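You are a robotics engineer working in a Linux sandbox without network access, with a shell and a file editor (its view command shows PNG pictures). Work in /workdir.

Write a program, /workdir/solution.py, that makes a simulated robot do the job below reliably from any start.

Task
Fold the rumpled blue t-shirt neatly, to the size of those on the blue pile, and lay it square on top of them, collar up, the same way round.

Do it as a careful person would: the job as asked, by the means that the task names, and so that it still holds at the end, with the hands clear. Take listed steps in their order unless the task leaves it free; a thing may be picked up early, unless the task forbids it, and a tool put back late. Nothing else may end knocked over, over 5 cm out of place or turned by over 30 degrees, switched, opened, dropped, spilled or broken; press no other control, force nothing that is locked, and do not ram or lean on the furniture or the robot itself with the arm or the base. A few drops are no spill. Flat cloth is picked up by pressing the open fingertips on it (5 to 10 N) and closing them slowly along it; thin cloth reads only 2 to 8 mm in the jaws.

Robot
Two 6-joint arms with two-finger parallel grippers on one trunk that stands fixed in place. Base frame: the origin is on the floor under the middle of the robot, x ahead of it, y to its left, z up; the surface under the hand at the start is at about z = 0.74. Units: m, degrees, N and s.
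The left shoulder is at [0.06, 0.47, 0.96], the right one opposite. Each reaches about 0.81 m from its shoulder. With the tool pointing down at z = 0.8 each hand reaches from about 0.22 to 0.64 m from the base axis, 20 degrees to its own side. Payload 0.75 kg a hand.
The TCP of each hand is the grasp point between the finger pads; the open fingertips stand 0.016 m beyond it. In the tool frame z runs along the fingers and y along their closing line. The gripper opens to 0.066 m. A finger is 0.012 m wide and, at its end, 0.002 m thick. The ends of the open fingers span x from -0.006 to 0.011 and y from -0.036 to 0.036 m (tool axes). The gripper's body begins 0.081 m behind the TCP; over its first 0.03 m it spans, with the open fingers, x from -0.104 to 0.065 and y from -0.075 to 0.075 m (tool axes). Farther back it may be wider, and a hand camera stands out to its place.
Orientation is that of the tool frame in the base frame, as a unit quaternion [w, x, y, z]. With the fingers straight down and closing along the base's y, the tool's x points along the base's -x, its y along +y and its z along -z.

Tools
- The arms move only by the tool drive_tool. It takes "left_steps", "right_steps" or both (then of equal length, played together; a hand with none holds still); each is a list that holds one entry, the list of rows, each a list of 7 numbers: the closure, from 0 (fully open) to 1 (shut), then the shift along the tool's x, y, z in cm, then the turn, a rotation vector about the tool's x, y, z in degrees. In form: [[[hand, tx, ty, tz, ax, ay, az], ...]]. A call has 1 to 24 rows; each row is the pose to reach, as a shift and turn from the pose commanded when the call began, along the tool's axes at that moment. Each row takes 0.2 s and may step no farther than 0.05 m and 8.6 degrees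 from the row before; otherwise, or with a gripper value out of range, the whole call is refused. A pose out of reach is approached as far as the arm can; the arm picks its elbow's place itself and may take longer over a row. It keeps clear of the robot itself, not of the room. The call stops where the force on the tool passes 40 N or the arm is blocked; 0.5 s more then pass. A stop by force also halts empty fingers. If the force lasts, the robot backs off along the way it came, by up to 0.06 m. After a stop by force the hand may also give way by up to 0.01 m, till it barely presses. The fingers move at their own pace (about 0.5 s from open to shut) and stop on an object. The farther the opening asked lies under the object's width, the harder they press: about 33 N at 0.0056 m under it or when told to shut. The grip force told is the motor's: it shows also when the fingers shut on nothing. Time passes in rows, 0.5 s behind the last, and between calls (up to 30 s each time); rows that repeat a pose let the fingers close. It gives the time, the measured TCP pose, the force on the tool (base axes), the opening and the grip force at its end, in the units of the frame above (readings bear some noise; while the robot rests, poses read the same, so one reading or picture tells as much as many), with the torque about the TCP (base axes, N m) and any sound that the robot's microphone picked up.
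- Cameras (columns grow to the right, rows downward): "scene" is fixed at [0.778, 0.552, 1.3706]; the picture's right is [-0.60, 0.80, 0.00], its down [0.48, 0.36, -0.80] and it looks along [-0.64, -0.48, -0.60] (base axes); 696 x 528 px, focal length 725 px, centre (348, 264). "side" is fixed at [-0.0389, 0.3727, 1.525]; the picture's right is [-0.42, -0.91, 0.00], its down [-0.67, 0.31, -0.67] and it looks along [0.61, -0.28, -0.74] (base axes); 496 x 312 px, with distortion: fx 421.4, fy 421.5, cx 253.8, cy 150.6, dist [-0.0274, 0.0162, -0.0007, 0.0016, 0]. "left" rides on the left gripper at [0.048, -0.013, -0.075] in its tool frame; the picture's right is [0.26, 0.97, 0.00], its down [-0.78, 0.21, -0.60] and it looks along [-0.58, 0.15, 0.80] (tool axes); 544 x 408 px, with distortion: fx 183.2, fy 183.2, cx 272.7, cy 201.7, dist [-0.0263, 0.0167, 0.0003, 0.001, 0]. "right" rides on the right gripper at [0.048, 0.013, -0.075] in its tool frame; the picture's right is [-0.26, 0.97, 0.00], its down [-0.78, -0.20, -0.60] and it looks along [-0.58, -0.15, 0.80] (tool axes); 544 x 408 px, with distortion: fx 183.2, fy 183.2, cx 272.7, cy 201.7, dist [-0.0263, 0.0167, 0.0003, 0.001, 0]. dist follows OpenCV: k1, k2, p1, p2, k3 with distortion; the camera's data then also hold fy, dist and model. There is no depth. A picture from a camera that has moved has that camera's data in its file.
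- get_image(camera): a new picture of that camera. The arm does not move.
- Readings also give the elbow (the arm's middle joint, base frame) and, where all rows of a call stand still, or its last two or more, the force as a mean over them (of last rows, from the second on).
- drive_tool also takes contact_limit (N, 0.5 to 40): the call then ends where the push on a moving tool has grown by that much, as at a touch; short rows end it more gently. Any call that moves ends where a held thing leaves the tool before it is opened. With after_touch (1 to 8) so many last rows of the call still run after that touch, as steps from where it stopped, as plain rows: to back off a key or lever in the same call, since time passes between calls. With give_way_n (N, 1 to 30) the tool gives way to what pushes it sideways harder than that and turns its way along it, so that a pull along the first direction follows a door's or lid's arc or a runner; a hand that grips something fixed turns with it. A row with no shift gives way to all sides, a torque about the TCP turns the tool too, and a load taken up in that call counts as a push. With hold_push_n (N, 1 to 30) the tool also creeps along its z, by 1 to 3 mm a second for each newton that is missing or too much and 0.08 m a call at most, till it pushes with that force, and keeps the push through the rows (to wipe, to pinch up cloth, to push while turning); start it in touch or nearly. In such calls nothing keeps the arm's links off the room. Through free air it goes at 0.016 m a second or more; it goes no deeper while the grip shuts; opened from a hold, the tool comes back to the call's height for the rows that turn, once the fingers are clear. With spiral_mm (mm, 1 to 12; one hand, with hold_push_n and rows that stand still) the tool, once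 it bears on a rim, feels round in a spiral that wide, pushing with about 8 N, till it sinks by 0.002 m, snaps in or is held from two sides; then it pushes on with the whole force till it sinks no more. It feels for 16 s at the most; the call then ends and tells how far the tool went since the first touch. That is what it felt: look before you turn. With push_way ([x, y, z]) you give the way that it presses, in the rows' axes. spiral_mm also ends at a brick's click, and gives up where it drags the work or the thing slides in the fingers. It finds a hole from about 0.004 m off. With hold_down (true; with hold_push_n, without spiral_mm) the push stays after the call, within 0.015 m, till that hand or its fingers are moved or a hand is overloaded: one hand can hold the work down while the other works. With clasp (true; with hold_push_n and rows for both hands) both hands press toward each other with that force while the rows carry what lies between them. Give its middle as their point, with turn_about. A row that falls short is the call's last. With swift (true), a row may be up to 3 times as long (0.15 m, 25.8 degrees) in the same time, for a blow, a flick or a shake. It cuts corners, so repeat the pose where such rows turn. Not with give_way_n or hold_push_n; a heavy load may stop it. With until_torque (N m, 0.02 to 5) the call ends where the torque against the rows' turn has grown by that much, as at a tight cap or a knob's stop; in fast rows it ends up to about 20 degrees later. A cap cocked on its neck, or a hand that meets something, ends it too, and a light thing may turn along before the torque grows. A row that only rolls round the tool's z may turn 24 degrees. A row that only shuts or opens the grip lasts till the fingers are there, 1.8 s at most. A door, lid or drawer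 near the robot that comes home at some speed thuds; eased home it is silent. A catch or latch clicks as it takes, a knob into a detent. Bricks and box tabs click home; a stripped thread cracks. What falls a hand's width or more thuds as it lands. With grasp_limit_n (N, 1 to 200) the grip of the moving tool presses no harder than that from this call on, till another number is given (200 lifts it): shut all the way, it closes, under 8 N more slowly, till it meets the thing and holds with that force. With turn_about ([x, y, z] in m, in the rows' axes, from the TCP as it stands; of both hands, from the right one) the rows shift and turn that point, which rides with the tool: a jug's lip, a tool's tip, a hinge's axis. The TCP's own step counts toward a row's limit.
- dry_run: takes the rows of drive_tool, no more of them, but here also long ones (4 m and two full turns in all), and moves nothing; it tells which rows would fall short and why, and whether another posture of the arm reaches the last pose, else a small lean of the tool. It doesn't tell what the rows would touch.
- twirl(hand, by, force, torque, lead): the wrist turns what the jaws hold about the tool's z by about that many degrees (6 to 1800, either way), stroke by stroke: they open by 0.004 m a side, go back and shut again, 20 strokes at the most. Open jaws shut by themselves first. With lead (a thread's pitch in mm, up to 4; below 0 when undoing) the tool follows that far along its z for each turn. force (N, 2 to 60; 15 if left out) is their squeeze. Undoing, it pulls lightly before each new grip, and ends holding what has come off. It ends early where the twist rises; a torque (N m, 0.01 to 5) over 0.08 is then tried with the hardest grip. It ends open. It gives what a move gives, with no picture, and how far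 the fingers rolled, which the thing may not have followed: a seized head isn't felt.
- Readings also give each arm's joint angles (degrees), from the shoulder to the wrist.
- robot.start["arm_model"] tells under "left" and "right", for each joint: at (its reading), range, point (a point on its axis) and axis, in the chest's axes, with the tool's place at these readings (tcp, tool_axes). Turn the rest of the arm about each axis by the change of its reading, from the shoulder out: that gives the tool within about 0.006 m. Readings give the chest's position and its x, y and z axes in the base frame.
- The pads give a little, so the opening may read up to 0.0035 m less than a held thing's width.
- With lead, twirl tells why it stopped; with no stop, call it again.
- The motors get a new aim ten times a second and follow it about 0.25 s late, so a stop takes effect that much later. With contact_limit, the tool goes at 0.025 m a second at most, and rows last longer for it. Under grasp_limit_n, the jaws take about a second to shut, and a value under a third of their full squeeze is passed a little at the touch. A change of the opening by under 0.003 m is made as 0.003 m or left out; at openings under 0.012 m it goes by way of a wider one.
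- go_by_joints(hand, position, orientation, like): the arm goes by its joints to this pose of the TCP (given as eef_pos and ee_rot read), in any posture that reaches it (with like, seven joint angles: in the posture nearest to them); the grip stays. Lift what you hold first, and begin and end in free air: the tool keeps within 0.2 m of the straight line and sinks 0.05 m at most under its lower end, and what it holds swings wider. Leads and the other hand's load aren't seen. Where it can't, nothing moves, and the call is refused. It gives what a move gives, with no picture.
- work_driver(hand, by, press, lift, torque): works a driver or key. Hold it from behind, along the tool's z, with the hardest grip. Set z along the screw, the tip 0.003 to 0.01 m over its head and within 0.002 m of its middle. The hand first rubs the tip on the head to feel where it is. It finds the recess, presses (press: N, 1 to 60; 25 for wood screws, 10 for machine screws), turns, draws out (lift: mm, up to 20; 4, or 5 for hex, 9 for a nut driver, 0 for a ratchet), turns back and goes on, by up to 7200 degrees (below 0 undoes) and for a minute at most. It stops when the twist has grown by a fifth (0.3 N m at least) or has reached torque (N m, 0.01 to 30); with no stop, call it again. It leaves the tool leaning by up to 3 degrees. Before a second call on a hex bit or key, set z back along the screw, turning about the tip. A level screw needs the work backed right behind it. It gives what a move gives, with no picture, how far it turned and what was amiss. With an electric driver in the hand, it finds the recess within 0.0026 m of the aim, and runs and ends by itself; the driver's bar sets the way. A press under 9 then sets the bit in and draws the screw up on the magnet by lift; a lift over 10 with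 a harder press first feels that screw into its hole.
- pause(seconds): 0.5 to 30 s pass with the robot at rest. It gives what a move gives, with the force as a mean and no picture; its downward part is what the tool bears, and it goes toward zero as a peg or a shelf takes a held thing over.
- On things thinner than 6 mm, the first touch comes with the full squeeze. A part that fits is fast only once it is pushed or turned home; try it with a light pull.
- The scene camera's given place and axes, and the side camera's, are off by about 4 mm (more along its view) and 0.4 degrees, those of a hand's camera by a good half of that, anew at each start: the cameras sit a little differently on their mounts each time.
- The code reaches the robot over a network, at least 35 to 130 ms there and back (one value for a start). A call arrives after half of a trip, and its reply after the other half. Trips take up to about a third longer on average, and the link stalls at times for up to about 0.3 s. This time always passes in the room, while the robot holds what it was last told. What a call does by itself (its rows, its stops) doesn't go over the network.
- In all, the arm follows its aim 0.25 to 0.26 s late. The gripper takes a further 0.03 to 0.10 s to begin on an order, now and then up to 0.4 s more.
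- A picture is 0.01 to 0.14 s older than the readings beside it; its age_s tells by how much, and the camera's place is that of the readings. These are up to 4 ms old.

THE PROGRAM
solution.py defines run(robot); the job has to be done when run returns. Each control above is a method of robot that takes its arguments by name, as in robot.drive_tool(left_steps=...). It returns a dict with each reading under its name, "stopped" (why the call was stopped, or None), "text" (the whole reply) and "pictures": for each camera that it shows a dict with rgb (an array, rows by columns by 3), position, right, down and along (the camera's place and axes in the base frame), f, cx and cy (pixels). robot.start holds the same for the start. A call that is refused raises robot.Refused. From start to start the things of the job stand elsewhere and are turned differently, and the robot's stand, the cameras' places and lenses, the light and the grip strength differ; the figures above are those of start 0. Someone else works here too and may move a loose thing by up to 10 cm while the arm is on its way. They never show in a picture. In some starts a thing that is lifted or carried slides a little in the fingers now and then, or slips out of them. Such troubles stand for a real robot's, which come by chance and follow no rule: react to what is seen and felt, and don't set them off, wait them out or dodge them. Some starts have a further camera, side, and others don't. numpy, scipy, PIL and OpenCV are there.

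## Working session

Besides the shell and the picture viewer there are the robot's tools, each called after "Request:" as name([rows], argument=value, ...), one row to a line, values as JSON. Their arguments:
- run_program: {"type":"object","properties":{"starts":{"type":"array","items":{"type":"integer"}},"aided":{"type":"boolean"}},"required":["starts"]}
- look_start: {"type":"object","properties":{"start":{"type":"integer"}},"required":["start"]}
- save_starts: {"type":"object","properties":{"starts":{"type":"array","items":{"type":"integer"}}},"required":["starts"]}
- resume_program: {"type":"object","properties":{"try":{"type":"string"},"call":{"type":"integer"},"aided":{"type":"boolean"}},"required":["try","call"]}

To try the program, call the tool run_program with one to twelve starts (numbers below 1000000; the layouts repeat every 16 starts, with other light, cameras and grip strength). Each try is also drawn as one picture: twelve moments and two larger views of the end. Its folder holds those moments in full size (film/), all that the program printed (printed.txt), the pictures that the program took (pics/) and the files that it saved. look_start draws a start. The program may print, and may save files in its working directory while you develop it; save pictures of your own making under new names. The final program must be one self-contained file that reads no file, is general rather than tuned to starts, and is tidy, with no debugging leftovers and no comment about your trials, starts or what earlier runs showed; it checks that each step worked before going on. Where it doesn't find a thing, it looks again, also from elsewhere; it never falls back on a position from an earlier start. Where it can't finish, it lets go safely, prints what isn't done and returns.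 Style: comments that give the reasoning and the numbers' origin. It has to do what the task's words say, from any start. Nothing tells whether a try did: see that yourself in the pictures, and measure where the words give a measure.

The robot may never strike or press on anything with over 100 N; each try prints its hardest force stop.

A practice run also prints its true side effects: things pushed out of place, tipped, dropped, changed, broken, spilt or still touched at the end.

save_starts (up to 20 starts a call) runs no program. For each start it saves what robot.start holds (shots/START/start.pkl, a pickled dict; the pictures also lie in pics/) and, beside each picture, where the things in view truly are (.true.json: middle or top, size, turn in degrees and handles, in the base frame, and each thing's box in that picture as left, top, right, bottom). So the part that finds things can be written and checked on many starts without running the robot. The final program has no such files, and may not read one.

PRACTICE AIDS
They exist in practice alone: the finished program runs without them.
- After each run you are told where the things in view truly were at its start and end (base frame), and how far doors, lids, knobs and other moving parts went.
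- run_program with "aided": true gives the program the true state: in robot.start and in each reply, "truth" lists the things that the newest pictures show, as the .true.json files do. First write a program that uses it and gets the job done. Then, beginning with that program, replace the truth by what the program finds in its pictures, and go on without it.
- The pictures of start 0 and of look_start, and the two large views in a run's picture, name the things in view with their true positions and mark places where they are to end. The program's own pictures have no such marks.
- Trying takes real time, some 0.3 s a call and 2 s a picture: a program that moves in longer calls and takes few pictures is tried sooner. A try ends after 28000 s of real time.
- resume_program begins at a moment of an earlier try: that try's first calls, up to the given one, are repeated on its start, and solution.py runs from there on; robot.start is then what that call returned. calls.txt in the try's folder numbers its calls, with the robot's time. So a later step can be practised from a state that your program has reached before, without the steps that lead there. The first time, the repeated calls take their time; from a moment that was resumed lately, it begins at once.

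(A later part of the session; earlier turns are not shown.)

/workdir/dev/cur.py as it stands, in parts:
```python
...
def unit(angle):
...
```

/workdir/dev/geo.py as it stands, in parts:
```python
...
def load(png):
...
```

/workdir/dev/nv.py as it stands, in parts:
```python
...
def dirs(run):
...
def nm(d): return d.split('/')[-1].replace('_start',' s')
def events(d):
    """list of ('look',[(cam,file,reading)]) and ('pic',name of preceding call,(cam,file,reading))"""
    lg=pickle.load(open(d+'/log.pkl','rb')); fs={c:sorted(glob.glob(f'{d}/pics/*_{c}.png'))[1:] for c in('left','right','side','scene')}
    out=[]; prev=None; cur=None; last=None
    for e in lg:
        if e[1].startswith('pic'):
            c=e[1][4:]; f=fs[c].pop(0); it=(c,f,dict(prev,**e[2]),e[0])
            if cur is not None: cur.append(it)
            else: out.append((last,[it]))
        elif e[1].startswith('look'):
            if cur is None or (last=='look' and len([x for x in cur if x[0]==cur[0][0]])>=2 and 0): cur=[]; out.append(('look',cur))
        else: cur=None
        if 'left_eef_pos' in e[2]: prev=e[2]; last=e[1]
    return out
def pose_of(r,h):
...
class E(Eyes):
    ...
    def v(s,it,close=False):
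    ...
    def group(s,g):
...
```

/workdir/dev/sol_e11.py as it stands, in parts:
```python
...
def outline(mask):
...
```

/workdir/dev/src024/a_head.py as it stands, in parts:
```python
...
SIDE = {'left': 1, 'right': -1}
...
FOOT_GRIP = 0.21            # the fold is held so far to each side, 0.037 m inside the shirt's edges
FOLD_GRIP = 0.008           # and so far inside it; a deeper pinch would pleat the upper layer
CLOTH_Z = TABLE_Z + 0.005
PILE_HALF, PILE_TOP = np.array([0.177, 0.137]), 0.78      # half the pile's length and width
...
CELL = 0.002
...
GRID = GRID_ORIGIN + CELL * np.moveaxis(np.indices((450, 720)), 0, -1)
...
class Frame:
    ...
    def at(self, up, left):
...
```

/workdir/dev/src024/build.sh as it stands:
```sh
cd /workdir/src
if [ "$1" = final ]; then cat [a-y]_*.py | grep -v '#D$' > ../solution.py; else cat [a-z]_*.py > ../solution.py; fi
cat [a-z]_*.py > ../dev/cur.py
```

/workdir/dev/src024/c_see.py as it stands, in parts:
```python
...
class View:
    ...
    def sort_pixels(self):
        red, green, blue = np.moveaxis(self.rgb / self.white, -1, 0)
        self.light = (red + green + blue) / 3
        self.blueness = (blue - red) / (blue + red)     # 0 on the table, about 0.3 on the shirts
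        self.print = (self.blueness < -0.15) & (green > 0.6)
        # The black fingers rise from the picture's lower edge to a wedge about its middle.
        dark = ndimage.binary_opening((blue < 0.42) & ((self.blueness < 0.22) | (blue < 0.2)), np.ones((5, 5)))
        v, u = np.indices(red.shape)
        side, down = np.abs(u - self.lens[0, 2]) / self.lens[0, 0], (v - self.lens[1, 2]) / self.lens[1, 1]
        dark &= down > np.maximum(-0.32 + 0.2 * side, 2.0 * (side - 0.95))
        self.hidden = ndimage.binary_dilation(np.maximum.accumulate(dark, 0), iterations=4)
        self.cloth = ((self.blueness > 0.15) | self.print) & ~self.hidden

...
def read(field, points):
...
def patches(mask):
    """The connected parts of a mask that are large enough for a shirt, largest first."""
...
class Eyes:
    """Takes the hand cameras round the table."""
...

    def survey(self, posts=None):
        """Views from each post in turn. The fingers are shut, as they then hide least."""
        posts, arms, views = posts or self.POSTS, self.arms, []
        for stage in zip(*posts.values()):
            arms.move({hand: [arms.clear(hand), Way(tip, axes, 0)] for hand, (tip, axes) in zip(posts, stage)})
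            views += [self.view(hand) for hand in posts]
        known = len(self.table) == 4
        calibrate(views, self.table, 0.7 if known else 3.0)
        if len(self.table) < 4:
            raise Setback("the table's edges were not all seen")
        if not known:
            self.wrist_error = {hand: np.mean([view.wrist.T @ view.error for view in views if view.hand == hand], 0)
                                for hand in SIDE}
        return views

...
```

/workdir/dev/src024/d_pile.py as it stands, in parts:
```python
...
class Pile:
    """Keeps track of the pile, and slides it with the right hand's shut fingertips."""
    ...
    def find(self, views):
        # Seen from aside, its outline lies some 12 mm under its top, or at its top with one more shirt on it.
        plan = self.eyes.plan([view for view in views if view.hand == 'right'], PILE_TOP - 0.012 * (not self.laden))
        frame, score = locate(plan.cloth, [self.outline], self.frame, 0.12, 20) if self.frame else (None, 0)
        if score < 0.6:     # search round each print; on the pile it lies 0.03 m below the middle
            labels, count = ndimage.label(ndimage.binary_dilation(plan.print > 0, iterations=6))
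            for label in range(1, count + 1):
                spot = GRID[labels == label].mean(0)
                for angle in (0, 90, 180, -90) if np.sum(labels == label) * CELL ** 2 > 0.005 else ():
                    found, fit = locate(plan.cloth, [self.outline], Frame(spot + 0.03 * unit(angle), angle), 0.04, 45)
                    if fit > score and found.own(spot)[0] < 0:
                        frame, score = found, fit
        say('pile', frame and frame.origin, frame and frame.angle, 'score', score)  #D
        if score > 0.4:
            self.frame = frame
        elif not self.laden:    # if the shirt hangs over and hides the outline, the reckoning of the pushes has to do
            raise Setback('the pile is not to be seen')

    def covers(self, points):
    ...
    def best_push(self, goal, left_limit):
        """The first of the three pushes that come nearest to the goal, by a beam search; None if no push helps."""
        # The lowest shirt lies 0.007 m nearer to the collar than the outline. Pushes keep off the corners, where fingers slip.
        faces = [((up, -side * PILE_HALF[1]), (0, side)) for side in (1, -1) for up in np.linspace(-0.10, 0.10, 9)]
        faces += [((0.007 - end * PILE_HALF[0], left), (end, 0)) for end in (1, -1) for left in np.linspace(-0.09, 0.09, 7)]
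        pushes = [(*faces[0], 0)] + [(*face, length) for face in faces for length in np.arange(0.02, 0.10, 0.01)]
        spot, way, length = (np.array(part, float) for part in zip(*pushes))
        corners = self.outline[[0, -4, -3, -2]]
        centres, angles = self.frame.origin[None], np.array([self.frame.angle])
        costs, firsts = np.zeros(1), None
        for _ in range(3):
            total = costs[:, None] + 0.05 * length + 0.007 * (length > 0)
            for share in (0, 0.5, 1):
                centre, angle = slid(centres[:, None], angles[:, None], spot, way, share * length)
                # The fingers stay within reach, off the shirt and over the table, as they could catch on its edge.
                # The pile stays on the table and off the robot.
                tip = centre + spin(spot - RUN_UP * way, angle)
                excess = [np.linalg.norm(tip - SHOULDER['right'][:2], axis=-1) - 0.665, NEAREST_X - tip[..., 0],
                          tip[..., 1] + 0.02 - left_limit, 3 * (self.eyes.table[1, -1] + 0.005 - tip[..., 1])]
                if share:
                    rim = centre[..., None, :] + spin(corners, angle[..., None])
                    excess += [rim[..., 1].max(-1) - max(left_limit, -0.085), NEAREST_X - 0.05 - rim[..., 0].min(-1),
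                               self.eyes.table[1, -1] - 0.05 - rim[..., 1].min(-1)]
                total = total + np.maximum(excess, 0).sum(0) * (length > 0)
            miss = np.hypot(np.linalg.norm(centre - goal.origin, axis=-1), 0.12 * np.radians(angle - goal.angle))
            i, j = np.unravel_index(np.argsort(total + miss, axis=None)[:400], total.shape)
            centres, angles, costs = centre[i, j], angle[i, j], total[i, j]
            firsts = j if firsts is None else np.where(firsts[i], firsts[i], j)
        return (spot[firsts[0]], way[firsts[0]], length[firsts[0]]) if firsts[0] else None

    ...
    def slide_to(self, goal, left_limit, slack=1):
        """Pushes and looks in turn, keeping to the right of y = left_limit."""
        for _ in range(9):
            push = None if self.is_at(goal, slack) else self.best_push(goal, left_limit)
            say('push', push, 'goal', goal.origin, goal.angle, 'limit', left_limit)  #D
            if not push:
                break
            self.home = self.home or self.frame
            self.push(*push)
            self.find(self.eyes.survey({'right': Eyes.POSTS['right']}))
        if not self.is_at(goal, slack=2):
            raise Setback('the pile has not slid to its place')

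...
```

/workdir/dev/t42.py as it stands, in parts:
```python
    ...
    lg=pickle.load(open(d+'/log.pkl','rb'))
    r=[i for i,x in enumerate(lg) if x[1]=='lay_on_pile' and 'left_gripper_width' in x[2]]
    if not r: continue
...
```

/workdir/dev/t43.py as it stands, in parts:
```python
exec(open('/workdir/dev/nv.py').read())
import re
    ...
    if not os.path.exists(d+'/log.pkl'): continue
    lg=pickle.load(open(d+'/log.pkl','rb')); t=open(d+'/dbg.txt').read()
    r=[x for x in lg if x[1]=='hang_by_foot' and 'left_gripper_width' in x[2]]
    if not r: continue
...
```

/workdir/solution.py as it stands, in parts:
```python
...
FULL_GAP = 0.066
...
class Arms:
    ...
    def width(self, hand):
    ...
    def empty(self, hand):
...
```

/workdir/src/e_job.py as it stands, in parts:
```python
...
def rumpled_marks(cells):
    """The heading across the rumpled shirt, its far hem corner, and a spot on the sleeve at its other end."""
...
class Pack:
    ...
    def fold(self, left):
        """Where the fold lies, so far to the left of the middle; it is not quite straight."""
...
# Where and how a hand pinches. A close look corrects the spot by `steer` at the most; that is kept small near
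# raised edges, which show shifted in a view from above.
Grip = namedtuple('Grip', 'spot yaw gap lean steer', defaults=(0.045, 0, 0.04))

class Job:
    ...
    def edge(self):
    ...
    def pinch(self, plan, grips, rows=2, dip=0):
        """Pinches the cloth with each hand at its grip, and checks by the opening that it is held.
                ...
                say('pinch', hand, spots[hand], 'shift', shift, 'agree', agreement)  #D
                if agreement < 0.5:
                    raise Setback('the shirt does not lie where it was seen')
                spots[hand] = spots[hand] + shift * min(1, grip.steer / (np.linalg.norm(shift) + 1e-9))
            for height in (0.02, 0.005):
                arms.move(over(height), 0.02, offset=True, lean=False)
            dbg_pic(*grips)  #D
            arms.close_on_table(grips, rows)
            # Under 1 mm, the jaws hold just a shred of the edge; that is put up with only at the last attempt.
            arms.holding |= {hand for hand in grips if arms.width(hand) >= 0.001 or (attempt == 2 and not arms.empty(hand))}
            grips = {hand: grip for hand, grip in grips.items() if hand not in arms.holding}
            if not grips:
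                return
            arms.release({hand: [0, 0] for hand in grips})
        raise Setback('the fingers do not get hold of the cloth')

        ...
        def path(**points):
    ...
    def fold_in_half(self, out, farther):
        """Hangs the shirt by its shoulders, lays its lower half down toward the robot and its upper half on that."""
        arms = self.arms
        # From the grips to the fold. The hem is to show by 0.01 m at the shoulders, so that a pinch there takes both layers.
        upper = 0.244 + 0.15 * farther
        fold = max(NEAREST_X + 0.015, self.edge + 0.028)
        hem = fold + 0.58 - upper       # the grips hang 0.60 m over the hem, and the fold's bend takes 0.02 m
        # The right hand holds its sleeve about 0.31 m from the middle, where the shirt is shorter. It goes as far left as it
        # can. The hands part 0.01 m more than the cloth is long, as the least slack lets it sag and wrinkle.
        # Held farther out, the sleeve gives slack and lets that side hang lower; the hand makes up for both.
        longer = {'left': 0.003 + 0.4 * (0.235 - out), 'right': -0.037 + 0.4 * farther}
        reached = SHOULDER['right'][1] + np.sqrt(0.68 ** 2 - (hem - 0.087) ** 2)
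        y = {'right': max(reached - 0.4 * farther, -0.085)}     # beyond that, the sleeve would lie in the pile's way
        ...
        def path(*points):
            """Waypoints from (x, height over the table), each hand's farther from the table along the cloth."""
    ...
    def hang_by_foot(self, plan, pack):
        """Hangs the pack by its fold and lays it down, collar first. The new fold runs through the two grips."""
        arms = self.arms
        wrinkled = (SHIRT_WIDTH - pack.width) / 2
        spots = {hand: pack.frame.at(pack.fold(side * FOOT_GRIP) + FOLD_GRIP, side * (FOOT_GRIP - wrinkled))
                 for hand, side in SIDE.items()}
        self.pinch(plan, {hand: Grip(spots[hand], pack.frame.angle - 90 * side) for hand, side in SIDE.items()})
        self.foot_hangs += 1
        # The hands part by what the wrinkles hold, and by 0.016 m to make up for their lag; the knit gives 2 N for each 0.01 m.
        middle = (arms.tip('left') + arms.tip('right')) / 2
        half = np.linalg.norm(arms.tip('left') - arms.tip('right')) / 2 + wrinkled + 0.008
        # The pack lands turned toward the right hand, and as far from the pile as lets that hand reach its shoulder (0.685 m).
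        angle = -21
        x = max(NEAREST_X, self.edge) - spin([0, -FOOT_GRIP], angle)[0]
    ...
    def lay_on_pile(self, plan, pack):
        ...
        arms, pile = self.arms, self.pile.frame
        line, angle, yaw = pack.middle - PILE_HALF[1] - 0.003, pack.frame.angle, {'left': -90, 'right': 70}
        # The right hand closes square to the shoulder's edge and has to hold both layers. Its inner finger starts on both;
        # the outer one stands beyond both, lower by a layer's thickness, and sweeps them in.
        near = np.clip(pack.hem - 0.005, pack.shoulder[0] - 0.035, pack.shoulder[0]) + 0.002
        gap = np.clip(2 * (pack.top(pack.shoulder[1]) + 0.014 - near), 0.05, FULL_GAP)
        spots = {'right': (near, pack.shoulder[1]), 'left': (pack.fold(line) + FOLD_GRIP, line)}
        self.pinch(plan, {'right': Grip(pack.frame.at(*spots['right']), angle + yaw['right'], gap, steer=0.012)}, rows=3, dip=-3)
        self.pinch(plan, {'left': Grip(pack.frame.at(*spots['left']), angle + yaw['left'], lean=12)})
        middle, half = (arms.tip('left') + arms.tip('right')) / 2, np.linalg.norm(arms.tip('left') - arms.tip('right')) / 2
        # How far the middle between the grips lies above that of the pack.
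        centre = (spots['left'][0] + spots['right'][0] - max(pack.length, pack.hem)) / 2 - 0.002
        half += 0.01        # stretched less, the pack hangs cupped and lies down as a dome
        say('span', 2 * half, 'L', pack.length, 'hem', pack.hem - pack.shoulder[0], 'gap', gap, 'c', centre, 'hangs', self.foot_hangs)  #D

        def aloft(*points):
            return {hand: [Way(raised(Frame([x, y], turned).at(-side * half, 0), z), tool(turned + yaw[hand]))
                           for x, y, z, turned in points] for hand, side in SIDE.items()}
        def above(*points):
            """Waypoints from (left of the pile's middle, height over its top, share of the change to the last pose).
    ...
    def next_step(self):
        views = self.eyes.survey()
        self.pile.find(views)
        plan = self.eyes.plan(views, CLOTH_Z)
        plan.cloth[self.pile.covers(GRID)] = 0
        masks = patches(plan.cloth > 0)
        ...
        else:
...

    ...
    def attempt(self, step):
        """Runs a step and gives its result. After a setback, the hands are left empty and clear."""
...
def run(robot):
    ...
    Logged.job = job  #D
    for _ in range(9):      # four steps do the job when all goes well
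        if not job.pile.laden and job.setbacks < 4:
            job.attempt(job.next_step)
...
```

```bash
cd /workdir; grep -m1 "^stack" runs/024_start*/dbg.txt | cut -c6-; python - <<'E'
import re
def sub(f,a,b):
    t=open('src/'+f).read(); assert t.count(a)==1,(f,a,t.count(a)); open('src/'+f,'w').write(t.replace(a,b))
sub('c_see.py',"self.print = (self.blueness < -0.15) & (green > 0.6)","self.print = (self.blueness < -0.09) & (green > 0.6)     # -0.15 to -0.4 on the yellow, by the light")
sub('d_pile.py',"CELL ** 2 > 0.005 else","CELL ** 2 > 0.002 else")
sub('d_pile.py',"""            total = costs[:, None] + 0.05 * length + 0.007 * (length > 0)
""","""            total = costs[:, None] + toll
""")
sub('d_pile.py',"""        corners = self.outline[[0, -4, -3, -2]]
""","""        # Each push costs as much as 0.007 m of miss; more at the ends once the shirt hangs over them.
        toll = 0.05 * length + (0.007 + 0.015 * self.laden * np.abs(way[:, 0])) * (length > 0)
        corners = self.outline[[0, -4, -3, -2]]
""")
sub('d_pile.py',"""        for _ in range(9):
            push =""","""        deeper = 0
        for _ in range(9):
            push =""")
sub('d_pile.py',"""            self.home = self.home or self.frame
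            self.push(*push)
            self.find(self.eyes.survey({'right': Eyes.POSTS['right']}))
""","""            (spot, way, length), before = push, self.frame
            self.home = self.home or before
            self.push(spot, way, length + deeper)
            self.find(self.eyes.survey({'right': Eyes.POSTS['right']}))
            # Cloth that hangs over makes the pile look larger. After a push that has not moved it, the next goes farther.
            moved = np.linalg.norm(self.frame.origin - before.origin) > 0.2 * length
            deeper = 0 if moved else min(deeper + 0.02, 0.04)
""")
sub('e_job.py',"upper = 0.244 + 0.15 * farther","upper = 0.243")
sub('e_job.py',"""        spots = {hand: pack.frame.at(pack.fold(side * FOOT_GRIP) + FOLD_GRIP, side * (FOOT_GRIP - wrinkled))
""","""        # The hem hides if the lower layer is under 0.328 m long; a deeper pinch then takes from the upper layer.
        depth = FOLD_GRIP + np.clip(0.328 - pack.hem, 0, 0.012)
        spots = {hand: pack.frame.at(pack.fold(side * FOOT_GRIP) + depth, side * (FOOT_GRIP - wrinkled))
""")
sub('a_head.py',"# and so far inside it; a deeper pinch would pleat the upper layer","# and so far inside it, so that the outer finger stands on the bare table")
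sub('e_job.py',"""        views = self.eyes.survey()
""","""        aside = np.array([0, -0.05, -0.02]) * (self.setbacks % 2)      # what was not found is looked for from elsewhere
        views = self.eyes.survey({hand: [(tip + aside, axes) for tip, axes in Eyes.POSTS[hand]] for hand in SIDE})
""")
sub('c_see.py',"def survey(self, posts=None):","def survey(self, posts):")
sub('c_see.py',"posts, arms, views = posts or self.POSTS, self.arms, []","arms, views = self.arms, []")
E
bash src/build.sh; cat > dev/t44.py <<'E'
exec(open('/workdir/dev/nv.py').read())
from multiprocessing import Pool
import re
OUT=[]
def say(*a): OUT.append(a)
def one(d):
    try:
        L=[g for k,g in events(d) if k=='look' and g]; e=E(); V=e.group(L[0][:4])
    except Exception as x: return nm(d)+' '+repr(x)
    p=Pile(None,e); p.find(V)
    plan=e.plan([v for v in V if v.hand=='right'],PILE_TOP-0.012)
    labels,count=ndimage.label(ndimage.binary_dilation(plan.print>0,iterations=6))
    pl=e.plan(V,CLOTH_Z); pl.cloth[p.covers(GRID)]=0; M=patches(pl.cloth>0); m=rumpled_marks(GRID[M[0]])
    old=re.search(r'^marks (.*)',open(d+'/dbg.txt').read(),re.M)
    return '%s %s %.1f %.2f %s n%d | %.1f %s %s | %s'%(nm(d),p.frame.origin.round(3),p.frame.angle,OUT[-1][-1],[round(float(np.sum(labels==l)*CELL**2),4) for l in range(1,count+1)],len(M),m[0],m[1].round(3),m[2].round(3),old and old[1][:42])
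with Pool(8) as P:
    for r in P.map(one,dirs(sys.argv[1])): print(r)
E
nproc; time python dev/t44.py 022,023,024
```

```text
024_start897/dbg.txt:stack [-0.008  0.006] -4.5 0.55170584 overhang 0.023
024_start898/dbg.txt:stack [0.01  0.004] -2.5 0.69220173 overhang 0.019
024_start899/dbg.txt:stack [-0.004 -0.004] 0.0 0.6439974 overhang 0.013
024_start900/dbg.txt:stack [-0.    -0.021] -2.0 0.5869061 overhang 0.013
024_start902/dbg.txt:stack [-0.013  0.019] -2.0 0.7082149 overhang 0.007
024_start903/dbg.txt:stack [-0.017  0.018] 2.0 0.6790781 overhang 0.019
024_start904/dbg.txt:stack [-0.011  0.019] -4.5 0.7989252 overhang 0.015
024_start909/dbg.txt:stack [-0.014  0.012] -0.5 0.58556336 overhang 0.008
024_start910/dbg.txt:stack [0.002 0.005] 1.5 0.65596014 overhang 0.015
024_start911/dbg.txt:stack [-0.007  0.015] -3.5 0.5810929 overhang 0.017
2
022 s704 [ 0.461 -0.288] 1.5 0.88 [0.0105] n1 | -0.1 [0.498 0.475] [ 0.364 -0.039] | -0.052 [0.498 0.475] [ 0.364 -0.039] 0.531
022 s705 [ 0.512 -0.349] 1.0 0.88 [0.0104] n1 | -7.6 [0.63  0.412] [ 0.428 -0.086] | -7.624 [0.629 0.412] [ 0.428 -0.086] 0.537
022 s706 [ 0.463 -0.295] 1.5 0.88 [0.0101] n1 | -0.8 [0.515 0.432] [ 0.378 -0.092] | -0.794 [0.515 0.432] [ 0.378 -0.092] 0.541
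022 s707 [ 0.463 -0.293] 1.5 0.88 [0.0105] n1 | 11.4 [0.533 0.464] [ 0.508 -0.08 ] | 11.399 [0.533 0.464] [ 0.508 -0.08 ] 0.545
022 s708 [ 0.463 -0.343] 1.0 0.86 [0.0106] n1 | 15.5 [0.477 0.439] [ 0.489 -0.105] | 15.492 [0.477 0.439] [ 0.489 -0.105] 0.545
022 s710 [ 0.459 -0.348] 1.5 0.79 [0.0103] n1 | -0.0 [0.496 0.413] [ 0.367 -0.103] | -0.032 [0.496 0.413] [ 0.367 -0.103] 0.532
022 s712 [ 0.457 -0.341] 1.5 0.88 [0.0102] n1 | 4.9 [0.477 0.45 ] [ 0.385 -0.077] | 4.887 [0.477 0.45 ] [ 0.385 -0.077] 0.535
022 s714 [ 0.506 -0.349] 1.5 0.78 [0.0107] n1 | 1.2 [0.591 0.408] [ 0.472 -0.115] | 1.235 [0.591 0.408] [ 0.472 -0.115] 0.537
022 s715 [ 0.462 -0.341] 1.0 0.89 [0.0107] n1 | 2.8 [0.558 0.4  ] [ 0.451 -0.129] | 2.806 [0.558 0.4  ] [ 0.451 -0.129] 0.54
022 s717 [ 0.511 -0.336] 1.5 0.89 [0.0109] n1 | 9.2 [0.541 0.438] [ 0.492 -0.101] | 9.186 [0.541 0.438] [ 0.492 -0.101] 0.542
022 s718 [ 0.508 -0.344] 1.0 0.88 [0.0108] n1 | -1.4 [0.596 0.417] [ 0.454 -0.1  ] | -1.41 [0.596 0.417] [ 0.454 -0.1  ] 0.536
022 s719 [ 0.46 -0.29] 1.5 0.90 [0.0103] n1 | 11.8 [0.5   0.495] [ 0.481 -0.036] | 11.841 [0.5   0.495] [ 0.481 -0.036] 0.531
023 s800 [ 0.459 -0.286] 1.0 0.90 [0.0101] n1 | -0.1 [0.496 0.478] [ 0.361 -0.037] | -0.051 [0.496 0.478] [ 0.361 -0.037] 0.532
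023 s801 [ 0.513 -0.345] 1.0 0.88 [0.0108] n1 | -7.9 [0.631 0.417] [ 0.427 -0.082] | -7.905 [0.631 0.417] [ 0.427 -0.082] 0.54
023 s803 [ 0.465 -0.292] 1.5 0.87 [0.0106] n1 | 11.5 [0.533 0.465] [ 0.509 -0.078] | 11.526 [0.533 0.465] [ 0.509 -0.078] 0.544
023 s804 [ 0.458 -0.347] 1.0 0.83 [0.011] n1 | 15.5 [0.48  0.431] [ 0.487 -0.106] | 15.485 [0.48  0.431] [ 0.487 -0.106] 0.537
023 s805 [ 0.461 -0.347] 1.0 0.88 [0.0104] n1 | 11.1 [0.486 0.489] [ 0.456 -0.054] | 11.098 [0.486 0.489] [ 0.456 -0.054] 0.543
023 s807 [ 0.458 -0.287] 1.5 0.89 [0.0104] n1 | 5.0 [0.554 0.459] [ 0.47  -0.067] | 5.003 [0.554 0.459] [ 0.47  -0.067] 0.533
023 s809 [ 0.46  -0.335] 1.0 0.86 [0.0109] n1 | -3.1 [0.581 0.391] [ 0.419 -0.12 ] | -3.116 [0.581 0.391] [ 0.419 -0.12 ] 0.536
023 s810 [ 0.51  -0.349] 1.5 0.82 [0.0107] n1 | 1.1 [0.594 0.411] [ 0.475 -0.116] | 1.14 [0.594 0.411] [ 0.475 -0.116] 0.54
023 s811 [ 0.46  -0.346] 1.5 0.86 [0.0101] n1 | 2.4 [0.561 0.398] [ 0.454 -0.13 ] | 2.377 [0.561 0.398] [ 0.454 -0.13 ] 0.538
023 s812 [ 0.506 -0.345] 1.5 0.84 [0.0104] n1 | -8.9 [0.641 0.373] [ 0.431 -0.109] | -8.888 [0.641 0.373] [ 0.431 -0.109] 0.526
023 s813 [ 0.514 -0.341] 1.5 0.89 [0.0108] n1 | 9.1 [0.544 0.437] [ 0.498 -0.105] | 9.132 [0.544 0.437] [ 0.498 -0.105] 0.544
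023 s814 [ 0.507 -0.347] 1.5 0.84 [0.0107] n1 | -1.7 [0.594 0.417] [ 0.452 -0.099] | -1.702 [0.594 0.417] [ 0.452 -0.099] 0.535
024 s897 [ 0.511 -0.354] 1.5 0.89 [0.0106] n1 | -7.7 [0.624 0.41 ] [ 0.425 -0.089] | -7.722 [0.624 0.41 ] [ 0.425 -0.089] 0.537
024 s898 [ 0.46  -0.297] 1.5 0.83 [0.0102] n1 | -0.1 [0.512 0.434] [ 0.375 -0.094] | -0.108 [0.512 0.434] [ 0.375 -0.094] 0.545
024 s899 [ 0.461 -0.289] 1.5 0.87 [0.0108] n1 | 11.3 [0.532 0.467] [ 0.505 -0.076] | 11.273 [0.532 0.467] [ 0.505 -0.076] 0.543
024 s900 [ 0.462 -0.34 ] 1.0 0.87 [0.0104] n1 | 15.6 [0.477 0.436] [ 0.489 -0.103] | 15.643 [0.477 0.436] [ 0.489 -0.103] 0.539
024 s902 [ 0.457 -0.342] 1.5 0.84 [0.0107] n1 | 0.5 [0.492 0.419] [ 0.365 -0.102] | 0.499 [0.492 0.419] [ 0.365 -0.102] 0.536
024 s903 [ 0.462 -0.287] 1.5 0.88 [0.0104] n1 | 5.4 [0.557 0.462] [ 0.473 -0.069] | 5.407 [0.557 0.462] [ 0.473 -0.069] 0.537
024 s904 [ 0.457 -0.345] 1.5 0.84 [0.011] n1 | 5.0 [0.477 0.45 ] [ 0.386 -0.08 ] | 4.958 [0.477 0.45 ] [ 0.386 -0.08 ] 0.538
024 s905 [ 0.458 -0.347] 1.0 0.83 [0.011] n1 | -3.5 [0.585 0.39 ] [ 0.419 -0.128] | -3.536 [0.585 0.39 ] [ 0.419 -0.128] 0.544
024 s906 [ 0.508 -0.343] 1.0 0.88 [0.0095] n1 | 1.0 [0.589 0.408] [ 0.472 -0.112] | None
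024 s909 [ 0.511 -0.345] 1.5 0.87 [0.0106] n1 | 8.6 [0.543 0.434] [ 0.492 -0.107] | 8.635 [0.543 0.434] [ 0.492 -0.107] 0.543
024 s910 [ 0.506 -0.344] 1.0 0.88 [0.0105] n1 | -1.5 [0.594 0.421] [ 0.453 -0.099] | -1.484 [0.594 0.421] [ 0.453 -0.099] 0.539
024 s911 [ 0.46  -0.296] 1.5 0.89 [0.0104] n1 | 11.7 [0.499 0.488] [ 0.48  -0.039] | 11.745 [0.499 0.488] [ 0.48  -0.039] 0.528
real	0m31.989s
user	0m58.781s
sys	0m3.001s
```

```bash
cd /workdir; cat > dev/t45.py <<'E'
exec(open('/workdir/dev/nv.py').read())
import re
R=[]
for d in dirs(sys.argv[1]):
    if not os.path.exists(d+'/log.pkl'): continue
    lg=pickle.load(open(d+'/log.pkl','rb')); t=open(d+'/dbg.txt').read()
    r=[i for i,x in enumerate(lg) if x[1]=='lay_on_pile' and 'left_gripper_width' in x[2]]
    if not r: continue
    i=t.index(' lay_on_pile t=')
    m=re.findall(r'pinch left \[\s*(\S+)\s+(\S+?)\s*\] shift \[\s*(\S+)\s+(\S+?)\s*\]',t[:i])[-1]; m=np.array(m,float)
    sh=lg[r[0]-1][2]; b=next(x for x in lg[r[0]-2::-1] if 'left_eef_pos' in x[2])[2]
    u=unit(-21); s=m[2:]@u
    pre=(pose_of(b,'left')[0][:2]-m[:2])@u; post=(pose_of(sh,'left')[0][:2]-m[:2])@u
    R.append([s,pre,post,sh['left_gripper_width'],lg[r[3]][2]['left_gripper_width']]); print(nm(d),(1000*np.array(R[-1])).round(1),m[0])
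print(np.corrcoef(np.array(R).T).round(2))
E
python dev/t45.py 021,022,023,024
```

```text
021 s608 [-0.7 -2.2  3.7  3.6  3.6] 0.302
021 s609 [3.3 1.8 7.5 3.3 3.3] 0.308
021 s610 [4.2 3.2 8.9 4.  3.8] 0.3
021 s611 [ 8.6  8.3 13.2  2.8  2.5] 0.302
021 s612 [ 2.6 -0.8  4.3  3.4  3.2] 0.298
021 s613 [3.7 2.8 4.2 2.2 2.2] 0.302
021 s614 [13.4 13.6 20.6  5.   4.2] 0.303
021 s615 [ 7.8  8.4 13.7  5.9  3. ] 0.298
021 s617 [2.6 2.7 8.3 4.3 3.9] 0.305
021 s621 [-1.9 -2.4  1.   8.   7. ] 0.32
021 s622 [14.5 14.3 22.2  5.9  3.3] 0.305
022 s704 [1.4 2.3 6.5 2.7 2.7] 0.298
022 s706 [ 7.   7.5 13.8  3.5  3.5] 0.304
022 s707 [11.5 12.3 17.3  2.   1.8] 0.306
022 s708 [ 7.   7.6 12.9  3.6  3.4] 0.302
022 s710 [ 7.5  6.9 13.5  4.4  3.7] 0.305
022 s712 [10.1  9.8 10.5  2.2  2.2] 0.305
022 s714 [10.8 10.4 16.9  3.4  3.4] 0.302
022 s717 [ 4.5  5.3 12.9  4.7  2.2] 0.317
022 s718 [10.1 11.  17.7  3.7  3.6] 0.312
022 s719 [ 5.6  4.6 12.4  5.2  4.4] 0.312
023 s800 [17.1 15.2 21.9  5.   4.1] 0.295
023 s801 [3.3 1.9 8.5 2.3 2.1] 0.32
023 s803 [10.8 12.2 18.2  3.8  3.5] 0.303
023 s804 [ 7.5  7.6 12.9  2.2  1.9] 0.306
023 s805 [ 6.3  6.1 13.1  4.7  4.3] 0.297
023 s807 [ 9.3 10.3 16.6  4.   3.8] 0.304
023 s809 [3.7 1.  7.2 3.8 3.5] 0.307
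023 s810 [10.8 10.5 17.2  2.3  2.3] 0.325
023 s811 [ 4.9  6.2 11.1  5.6  3.3] 0.305
023 s812 [2.6 0.9 8.2 2.9 2.5] 0.314
023 s813 [15.9 16.  22.   3.6  3.2] 0.327
023 s814 [10.1 11.3 19.1  3.2  3.2] 0.312
024 s897 [ 0.4 -0.1  3.   2.1  2.1] 0.319
024 s898 [12.6 12.9 18.1  2.2  2.2] 0.3
024 s899 [15.2 15.1 21.   3.3  3.3] 0.297
024 s900 [3.7 1.2 5.8 3.4 3.1] 0.307
024 s902 [ 6.3  7.6 13.8  3.4  3.4] 0.296
024 s903 [ 6.3  7.8 14.2  3.5  3.1] 0.309
024 s904 [16.8 17.6 20.5  1.9  2.1] 0.302
024 s905 [11.9 12.2 19.1  6.8  4.4] 0.3
024 s909 [12.6 14.1 18.9  3.8  3.5] 0.315
024 s910 [ 4.5  4.2 10.   4.8  1.9] 0.325
024 s911 [ 0.  -1.8  2.5  4.6  1.9] 0.304
[[ 1.    0.98  0.95 -0.08 -0.06]
 [ 0.98  1.    0.97 -0.07 -0.05]
 [ 0.95  0.97  1.    0.02  0.01]
 [-0.08 -0.07  0.02  1.    0.73]
 [-0.06 -0.05  0.01  0.73  1.  ]]
```

```bash
cd /workdir; python - <<'E'
def sub(f,a,b):
    t=open('src/'+f).read(); assert t.count(a)==1,(f,a,t.count(a)); open('src/'+f,'w').write(t.replace(a,b))
sub('e_job.py',"""# raised edges, which show shifted in a view from above.
Grip = namedtuple('Grip', 'spot yaw gap lean steer', defaults=(0.045, 0, 0.04))""","""# raised edges, which show shifted in a view from above. `wad` is the most cloth that the jaws are to hold.
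Grip = namedtuple('Grip', 'spot yaw gap lean steer wad', defaults=(0.045, 0, 0.04, FULL_GAP))""")
sub('e_job.py',"""            # Under 1 mm, the jaws hold just a shred of the edge; that is put up with only at the last attempt.
            arms.holding |= {hand for hand in grips if arms.width(hand) >= 0.001 or (attempt == 2 and not arms.empty(hand))}
            grips = {hand: grip for hand, grip in grips.items() if hand not in arms.holding}
""","""            # Under 1 mm, the jaws hold just a shred of the edge. That, or too thick a wad, is put up with only at
            # the last attempt; from a narrower opening the fingers gather less.
            arms.holding |= {hand for hand, grip in grips.items()
                             if 0.001 <= arms.width(hand) <= grip.wad or (attempt == 2 and not arms.empty(hand))}
            grips = {hand: grip._replace(gap=grip.gap - 0.006 * (arms.width(hand) > grip.wad))
                     for hand, grip in grips.items() if hand not in arms.holding}
""")
sub('e_job.py',"""        self.pinch(plan, {'left': Grip(pack.frame.at(*spots['left']), angle + yaw['left'], lean=12)})
""","""        # Over the pile the cloth pulls straight along the left hand's fingers; a wad of many layers would slide out.
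        self.pinch(plan, {'left': Grip(pack.frame.at(*spots['left']), angle + yaw['left'], lean=12, wad=0.0063)})
""")
E
bash src/build.sh && V=1 python dev/mock2.py 0 14 109 2>&1 | tail -15; bash src/build.sh final; grep -nE "say\(|dbg_pic|Logged|#D|VARIANT" solution.py; awk 'length>120{print FILENAME":"NR": "length}' solution.py | wc -l; awk 'length>130{print NR": "length}' solution.py; python -m pyflakes solution.py 2>&1 | head; grep -n "product\|suppress" solution.py | head -4; cat src/build.sh; sed -n 1,25p dev/mock2.py
```

```text
pinch left [0.34  0.444] shift [0. 0.] agree 1.0
pinch right [0.306 0.025] shift [0. 0.] agree 1.0
pile [ 0.467 -0.312] -76.268 score 0.75632125
pack foot [0.369 0.18 ] -21.0 0.99201435 width 0.494 collar [0.343 0.   ] 0.0 clear 0.8842717 hem 0.014 0.014 foot [0.0, 0.0, 0.001, 0.001, 0.001]
pinch right [ 0.626 -0.043] shift [0. 0.] agree 1.0
pinch left [0.327 0.046] shift [0. 0.] agree 1.0
span 0.332 L 0.343 hem 0.014 gap 0.051 c -0.009 hangs 1
laid on [ 0.467 -0.312] -76.268
stack [0. 0.] 0.0 0.9366772 overhang 0.001
push (array([ 0.1  , -0.137]), array([0., 1.]), 0.09) goal [ 0.513 -0.341] 2.0 limit inf
pile [ 0.543 -0.266] -41.047 score 0.9696816
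push (array([-0.1  ,  0.137]), array([ 0., -1.]), 0.09) goal [ 0.513 -0.341] 2.0 limit inf
pile [ 0.507 -0.348] -5.827 score 0.9771819
push None goal [ 0.513 -0.341] 2.0 limit inf
stack [-0. -0.] -0.5 0.92330617 overhang 0.001
38
853: 134
939: 137
1039: 136
python3.13: No module named pyflakes
16:from contextlib import suppress
17:from itertools import product
281:        with suppress(self.robot.Refused):
1038:            with suppress(Setback):
cd /workdir/src
if [ "$1" = final ]; then cat [a-y]_*.py | grep -v '#D$' > ../solution.py; else cat [a-z]_*.py > ../solution.py; fi
cat [a-z]_*.py > ../dev/cur.py
import sys,pickle,json,os,numpy as np
src=open('/workdir/dev/mock.py').read(); exec(src[:src.index("EV={}")])
os.makedirs('/tmp/mock',exist_ok=True); os.chdir('/tmp/mock')
for n in sys.argv[1:] or ['0']:
    if os.path.exists('dbg.txt'): os.remove('dbg.txt')
    g={}; argv=sys.argv; exec(compile(open('/workdir/dev/nv.py').read().replace("exec(open('/workdir/dev/cur.py').read())",""),'nv','exec').co_consts and open('/workdir/dev/cur.py').read(),g)
    keep=g['say']; exec(open('/workdir/dev/nv.py').read().replace("exec(open('/workdir/dev/cur.py').read())",""),g); g['say']=keep
    d=g['glob'].glob(f'/workdir/runs/01[23]_start{n}')[0]; L=[x for k,x in g['events'](d) if k=='look']; e=g['E'](); V0=e.group(L[0]); V1=e.group(L[1])
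    GRID,Frame,cv2=g['GRID'],g['Frame'],g['cv2']; S={'stage':0}
    def fill(img,pts): cv2.fillPoly(img,[np.round((pts-g['GRID_ORIGIN'])/0.002)[:,::-1].astype(np.int32)],1)
    class P: pass
    real_plan=g['Eyes'].plan
    def plan(self,views,z):
        job=g['Logged'].job
        if S['stage']==0: return real_plan(self,[v for v in V0 if v.hand in {w.hand for w in views}],z)
        if S['stage']==1: return real_plan(self,V1,z)
        p=P(); p.cloth=-np.ones(GRID.shape[:2],np.float32); p.print=p.cloth.copy(); f=job.pile.frame; p.seams=0*p.cloth
        fill(p.cloth,f.at(*job.pile.outline.T)); fill(p.print,f.at(*(g['PRINT']+[0.177,0]).T))
        if not job.pile.laden:
            k=S['pack']; top=g['neckline'](-0.3,0.3); top[:,0]=np.minimum(top[:,0],0 if S['stage']>2 else -0.07)
            fill(p.cloth,k.at(*np.r_[top,[(-0.24,0.3),(-0.24,0.247),(-0.342,0.247),(-0.342,-0.247),(-0.24,-0.247),(-0.24,-0.3)]].T)); fill(p.print,k.at(*(g['PRINT']-[0.005,0]).T)); S['stage']>2 and fill(p.cloth,k.at(*np.array([(-0.012,0.247),(-0.1,0.247),(-0.1,-0.247),(-0.012,-0.247)]).T))
            if S['stage']>2:
                for l in g['SEAMS']: cv2.polylines(p.seams,[np.round((k.at(*l.T)-g['GRID_ORIGIN'])/0.002)[:,::-1].astype(np.int32)],False,1,3)
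        return p
    g['Eyes'].plan=plan; g['drift']=lambda *a:(np.zeros(2),1.0); g['calibrate']=lambda v,t,d:t.update(e.table)
```

Request:
run_program(starts=[1009,1010,1012,1013,1015,1016,1017,1018,1019,1022])

```text
start 1009: the program ran to its end; ended at 343 s after 197 calls; force stops 0; side effects: none; picture: runs/025_start1009/film.png
truly, at the start (base frame, m): blue t-shirt middle [0.511, 0.127, 0.758], its own corners (two of the hem, then the upper outer ends) [[0.61, 0.444, 0.742], [0.633, 0.422, 0.742], [0.469, -0.108, 0.741], [0.527, -0.109, 0.761]], the middle of its top edge [0.426, 0.099, 0.741], 31% lying open; folded blue t-shirt middle [0.512, -0.341, 0.769], turned -89.0 degrees; folded blue t-shirt middle [0.53, -0.348, 0.749], turned -91.0 degrees
truly, at the end (base frame, m): blue t-shirt middle [0.531, -0.347, 0.792], its own corners (two of the hem, then the upper outer ends) [[0.704, -0.277, 0.78], [0.703, -0.412, 0.783], [0.569, -0.305, 0.789], [0.534, -0.373, 0.78]], the middle of its top edge [0.698, -0.367, 0.796], 28% lying open; folded blue t-shirt middle [0.521, -0.345, 0.769], turned -93.0 degrees; folded blue t-shirt middle [0.541, -0.349, 0.749], turned -95.0 degrees
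The shirt lies folded on the pile.

start 1010: the program ran to its end; ended at 305 s after 173 calls; force stops 0; side effects: none; picture: runs/025_start1010/film.png
truly, at the start (base frame, m): blue t-shirt middle [0.435, 0.129, 0.758], its own corners (two of the hem, then the upper outer ends) [[0.487, 0.457, 0.742], [0.513, 0.439, 0.742], [0.427, -0.11, 0.741], [0.485, -0.102, 0.761]], the middle of its top edge [0.354, 0.089, 0.741], 31% lying open; folded blue t-shirt middle [0.462, -0.291, 0.769], turned -89.0 degrees; folded blue t-shirt middle [0.48, -0.298, 0.749], turned -91.0 degrees
truly, at the end (base frame, m): blue t-shirt middle [0.448, -0.284, 0.794], its own corners (two of the hem, then the upper outer ends) [[0.572, -0.291, 0.781], [0.581, -0.297, 0.781], [0.453, -0.262, 0.801], [0.509, -0.324, 0.78]], the middle of its top edge [0.64, -0.293, 0.785], 28% lying open; folded blue t-shirt middle [0.466, -0.289, 0.769], turned -89.0 degrees; folded blue t-shirt middle [0.483, -0.288, 0.749], turned -89.0 degrees
The shirt lies folded on the pile.

start 1012: the program ran to its end; ended at 337 s after 192 calls; force stops 0; side effects: none; picture: runs/025_start1012/film.png
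truly, at the start (base frame, m): blue t-shirt middle [0.484, 0.123, 0.758], its own corners (two of the hem, then the upper outer ends) [[0.448, 0.454, 0.742], [0.477, 0.442, 0.742], [0.54, -0.109, 0.741], [0.593, -0.087, 0.761]], the middle of its top edge [0.417, 0.063, 0.741], 31% lying open; folded blue t-shirt middle [0.462, -0.341, 0.769], turned -89.0 degrees; folded blue t-shirt middle [0.48, -0.348, 0.749], turned -91.0 degrees
truly, at the end (base frame, m): blue t-shirt middle [0.46, -0.363, 0.792], its own corners (two of the hem, then the upper outer ends) [[0.63, -0.275, 0.776], [0.617, -0.376, 0.784], [0.521, -0.322, 0.786], [0.478, -0.393, 0.78]], the middle of its top edge [0.636, -0.368, 0.785], 28% lying open; folded blue t-shirt middle [0.445, -0.36, 0.769], turned -88.0 degrees; folded blue t-shirt middle [0.472, -0.359, 0.749], turned -90.0 degrees
The shirt lies folded on the pile.

start 1013: the program ran to its end; ended at 332 s after 192 calls; force stops 0; side effects: none; picture: runs/025_start1013/film.png
truly, at the start (base frame, m): blue t-shirt middle [0.469, 0.175, 0.758], its own corners (two of the hem, then the upper outer ends) [[0.458, 0.507, 0.742], [0.487, 0.494, 0.742], [0.507, -0.061, 0.741], [0.562, -0.042, 0.761]], the middle of its top edge [0.397, 0.121, 0.741], 31% lying open; folded blue t-shirt middle [0.462, -0.341, 0.769], turned -89.0 degrees; folded blue t-shirt middle [0.48, -0.348, 0.749], turned -91.0 degrees
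truly, at the end (base frame, m): blue t-shirt middle [0.441, -0.335, 0.793], its own corners (two of the hem, then the upper outer ends) [[0.599, -0.278, 0.781], [0.604, -0.34, 0.782], [0.478, -0.278, 0.791], [0.483, -0.362, 0.78]], the middle of its top edge [0.605, -0.321, 0.792], 27% lying open; folded blue t-shirt middle [0.442, -0.337, 0.769], turned -87.0 degrees; folded blue t-shirt middle [0.463, -0.333, 0.749], turned -88.0 degrees
The shirt lies folded on the pile.

start 1015: the program ran to its end; ended at 306 s after 165 calls; force stops 0; side effects: none; picture: runs/025_start1015/film.png
truly, at the start (base frame, m): blue t-shirt middle [0.508, 0.148, 0.758], its own corners (two of the hem, then the upper outer ends) [[0.533, 0.48, 0.742], [0.559, 0.463, 0.742], [0.52, -0.09, 0.741], [0.577, -0.078, 0.761]], the middle of its top edge [0.431, 0.101, 0.741], 31% lying open; folded blue t-shirt middle [0.462, -0.291, 0.769], turned -89.0 degrees; folded blue t-shirt middle [0.48, -0.298, 0.749], turned -91.0 degrees
truly, at the end (base frame, m): blue t-shirt middle [0.446, -0.295, 0.795], its own corners (two of the hem, then the upper outer ends) [[0.615, -0.28, 0.781], [0.642, -0.347, 0.785], [0.469, -0.239, 0.79], [0.448, -0.372, 0.78]], the middle of its top edge [0.608, -0.237, 0.807], 27% lying open; folded blue t-shirt middle [0.466, -0.299, 0.769], turned -85.0 degrees; folded blue t-shirt middle [0.487, -0.289, 0.749], turned -86.0 degrees
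Not done with the shirt: it lies off the middle

start 1016: the program ran to its end; ended at 356 s after 208 calls; force stops 0; side effects: none; picture: runs/025_start1016/film.png
truly, at the start (base frame, m): blue t-shirt middle [0.431, 0.142, 0.758], its own corners (two of the hem, then the upper outer ends) [[0.456, 0.474, 0.742], [0.483, 0.457, 0.742], [0.443, -0.096, 0.741], [0.5, -0.084, 0.761]], the middle of its top edge [0.354, 0.096, 0.741], 31% lying open; folded blue t-shirt middle [0.462, -0.341, 0.769], turned -89.0 degrees
truly, at the end (base frame, m): blue t-shirt middle [0.427, -0.339, 0.791], its own corners (two of the hem, then the upper outer ends) [[0.597, -0.27, 0.781], [0.589, -0.358, 0.788], [0.475, -0.313, 0.788], [0.474, -0.391, 0.78]], the middle of its top edge [0.604, -0.338, 0.789], 27% lying open; folded blue t-shirt middle [0.432, -0.336, 0.769], turned -86.0 degrees; folded blue t-shirt middle [0.45, -0.335, 0.749], turned -88.0 degrees
The shirt lies folded on the pile.

start 1017: the program ran to its end; ended at 304 s after 173 calls; force stops 0; side effects: none; picture: runs/025_start1017/film.png
truly, at the start (base frame, m): blue t-shirt middle [0.49, 0.09, 0.758], its own corners (two of the hem, then the upper outer ends) [[0.564, 0.414, 0.742], [0.588, 0.394, 0.742], [0.467, -0.148, 0.741], [0.524, -0.144, 0.761]], the middle of its top edge [0.407, 0.055, 0.741], 31% lying open; folded blue t-shirt middle [0.462, -0.341, 0.769], turned -89.0 degrees; folded blue t-shirt middle [0.48, -0.348, 0.749], turned -91.0 degrees
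truly, at the end (base frame, m): blue t-shirt middle [0.452, -0.346, 0.79], its own corners (two of the hem, then the upper outer ends) [[0.608, -0.301, 0.781], [0.622, -0.408, 0.786], [0.487, -0.293, 0.788], [0.461, -0.396, 0.78]], the middle of its top edge [0.622, -0.359, 0.787], 28% lying open; folded blue t-shirt middle [0.464, -0.34, 0.769], turned -94.0 degrees; folded blue t-shirt middle [0.483, -0.347, 0.749], turned -96.0 degrees
The shirt lies folded on the pile.

start 1018: the program ran to its end; ended at 321 s after 190 calls; force stops 0; side effects: none; picture: runs/025_start1018/film.png
truly, at the start (base frame, m): blue t-shirt middle [0.526, 0.106, 0.758], its own corners (two of the hem, then the upper outer ends) [[0.571, 0.436, 0.742], [0.597, 0.417, 0.742], [0.524, -0.133, 0.741], [0.581, -0.124, 0.761]], the middle of its top edge [0.446, 0.064, 0.741], 31% lying open; folded blue t-shirt middle [0.512, -0.341, 0.769], turned -89.0 degrees; folded blue t-shirt middle [0.53, -0.348, 0.749], turned -91.0 degrees
truly, at the end (base frame, m): blue t-shirt middle [0.508, -0.338, 0.797], its own corners (two of the hem, then the upper outer ends) [[0.594, -0.362, 0.781], [0.616, -0.39, 0.787], [0.555, -0.309, 0.799], [0.554, -0.373, 0.78]], the middle of its top edge [0.668, -0.327, 0.796], 28% lying open; folded blue t-shirt middle [0.507, -0.339, 0.769], turned -84.0 degrees; folded blue t-shirt middle [0.531, -0.333, 0.749], turned -87.0 degrees
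The shirt lies folded on the pile.

start 1019: the program ran to its end; ended at 286 s after 165 calls; force stops 0; side effects: none; picture: runs/025_start1019/film.png
truly, at the start (base frame, m): blue t-shirt middle [0.498, 0.093, 0.758], its own corners (two of the hem, then the upper outer ends) [[0.537, 0.423, 0.742], [0.563, 0.406, 0.742], [0.5, -0.146, 0.741], [0.557, -0.136, 0.761]], the middle of its top edge [0.419, 0.05, 0.741], 31% lying open; folded blue t-shirt middle [0.462, -0.341, 0.769], turned -89.0 degrees; folded blue t-shirt middle [0.48, -0.348, 0.749], turned -91.0 degrees
truly, at the end (base frame, m): blue t-shirt middle [0.456, -0.367, 0.791], its own corners (two of the hem, then the upper outer ends) [[0.622, -0.315, 0.781], [0.634, -0.425, 0.784], [0.499, -0.342, 0.787], [0.492, -0.425, 0.783]], the middle of its top edge [0.624, -0.358, 0.787], 28% lying open; folded blue t-shirt middle [0.461, -0.361, 0.769], turned -89.0 degrees; folded blue t-shirt middle [0.482, -0.358, 0.749], turned -90.0 degrees
The shirt lies folded on the pile.

start 1022: the program ran to its end; ended at 361 s after 205 calls; force stops 0; side effects: none; picture: runs/025_start1022/film.png
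truly, at the start (base frame, m): blue t-shirt middle [0.515, 0.119, 0.758], its own corners (two of the hem, then the upper outer ends) [[0.574, 0.446, 0.742], [0.599, 0.427, 0.742], [0.502, -0.119, 0.741], [0.56, -0.113, 0.761]], the middle of its top edge [0.434, 0.081, 0.741], 31% lying open; folded blue t-shirt middle [0.512, -0.341, 0.769], turned -89.0 degrees
truly, at the end (base frame, m): blue t-shirt middle [0.479, -0.335, 0.793], its own corners (two of the hem, then the upper outer ends) [[0.587, -0.327, 0.781], [0.6, -0.346, 0.784], [0.536, -0.302, 0.791], [0.509, -0.377, 0.78]], the middle of its top edge [0.67, -0.337, 0.784], 29% lying open; folded blue t-shirt middle [0.522, -0.339, 0.769], turned -88.0 degrees; folded blue t-shirt middle [0.543, -0.34, 0.749], turned -92.0 degrees
The shirt lies folded on the pile.
```

```bash
cd /workdir; cp -r src dev/src025; cp solution.py dev/solution025.py; cat dev/stk.py; head -12 runs/025_start1009/calls.txt | cut -c1-200; ls runs/025_start1009/pics | tail -8; ls runs/025_start1009/film; cat $(ls runs/025_start1009/pics/*right.json | tail -1)
```

```text
exec(open('/workdir/dev/nv.py').read())
import re
np.set_printoptions(precision=3,suppress=True,linewidth=220,legacy='1.25')
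# the pack before the lay (P=1) or the stack right after it
ims=[]
for d in dirs(sys.argv[1]):
    t=open(d+'/dbg.txt').read(); m=re.search(r'laid on \[ *(\S+) +(\S+) *\] (\S+)\n\[(\d+)',t)
    if not m: continue
    cx,cy,a,n=map(float,m.groups()); L=[g for k,g in events(d) if k=='look' and g]; e=E(); e.group(L[0]); sl=re.findall(r'\nspan (.*)',t)[-1]
    before=[g for g in L if g[0][3]<n][-1]; after=[g for g in L if g[0][3]>n][0]
    if os.environ.get('P'):
        V=e.group(before); cv=Canvas(V,0.745,BASE,(0.23,0.75),(-0.22,0.52),0.0012); cv.text(nm(d)); ims.append(cv.im)
        for p in re.findall(r'pinch \w+ \[ *(\S+) +(\S+) *\]',t)[-2:]: cv.dot(np.array(p,float))
        continue
    f=Frame([cx,cy],a); V=e.group([it for it in after if it[0]=='right'][:2]); cv=Canvas(V,float(os.environ.get('Z',0.795)),f,(-0.25,0.22),(-0.19,0.19),0.001,power=12); cv.line(f.at(*Pile(None,None).outline.T)); cv.text(nm(d)); cv.text(sl,1); ims.append(cv.im)
    lg=pickle.load(open(d+'/log.pkl','rb')); last=[x for x in lg if x[0]<n and x[1]=='lay_on_pile'][-1]
    for h in SIDE: cv.dot(pose_of(last[2],h)[0],(255,0,0),3)
    tr=[x for x in lg if x[0]<=after[1][3] and x[2].get('truth')]
    if tr:
        tr=tr[-1][2]['truth']; s=[x for x in tr if x['name']=='blue t-shirt'][0]; b=sorted([x for x in tr if x['name'].startswith('folded')],key=lambda x:-x['centre'][2])[0]; g=Frame(b['centre'][:2],b['yaw']+90-180*round((b['yaw']+90-a)/180))
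        print(nm(d),sl,'| pile',f.origin,round(a),'true-mine',f.own(g.origin),round(g.angle-a,1),'| neck',g.own(np.array(s['neck'][:2])),'corners',*sorted(g.own(np.array(s['corners'])[:,:2]),key=lambda p:np.arctan2(p[1],p[0])),s['top_z'])
        for c in s['corners']: cv.dot(c,(0,160,0),3)
        cv.dot(s['neck'],(0,160,0),3)
sheet(ims,int(sys.argv[2]))
1 1.8 s drive_tool
2 1.8 s get_image
3 1.9 s get_image
4 3.5 s drive_tool
5 3.5 s get_image
6 3.6 s get_image
7 8.0 s drive_tool
8 9.1 s drive_tool
9 9.2 s get_image
10 9.3 s get_image
11 10.3 s drive_tool
12 11.1 s drive_tool
225_right.json
225_right.png
227_right.json
227_right.png
229_right.json
229_right.png
231_right.json
231_right.png
00_0s.png
01_26s.png
02_45s.png
03_77s.png
04_93s.png
05_112s.png
06_137s.png
07_165s.png
08_197s.png
09_253s.png
10_298s.png
11_343s.png
{"position": [0.4951, -0.3399, 1.2182], "right": [0.2179, 0.9559, 0.1971], "down": [0.4753, -0.2803, 0.834], "along": [0.8523, -0.088, -0.5154], "f": 183.2, "cx": 272.7, "cy": 201.7, "fy": 183.2, "dist": [-0.0263, 0.0167, 0.0003, 0.001, 0], "model": "radial", "age_s": 0.096}
```

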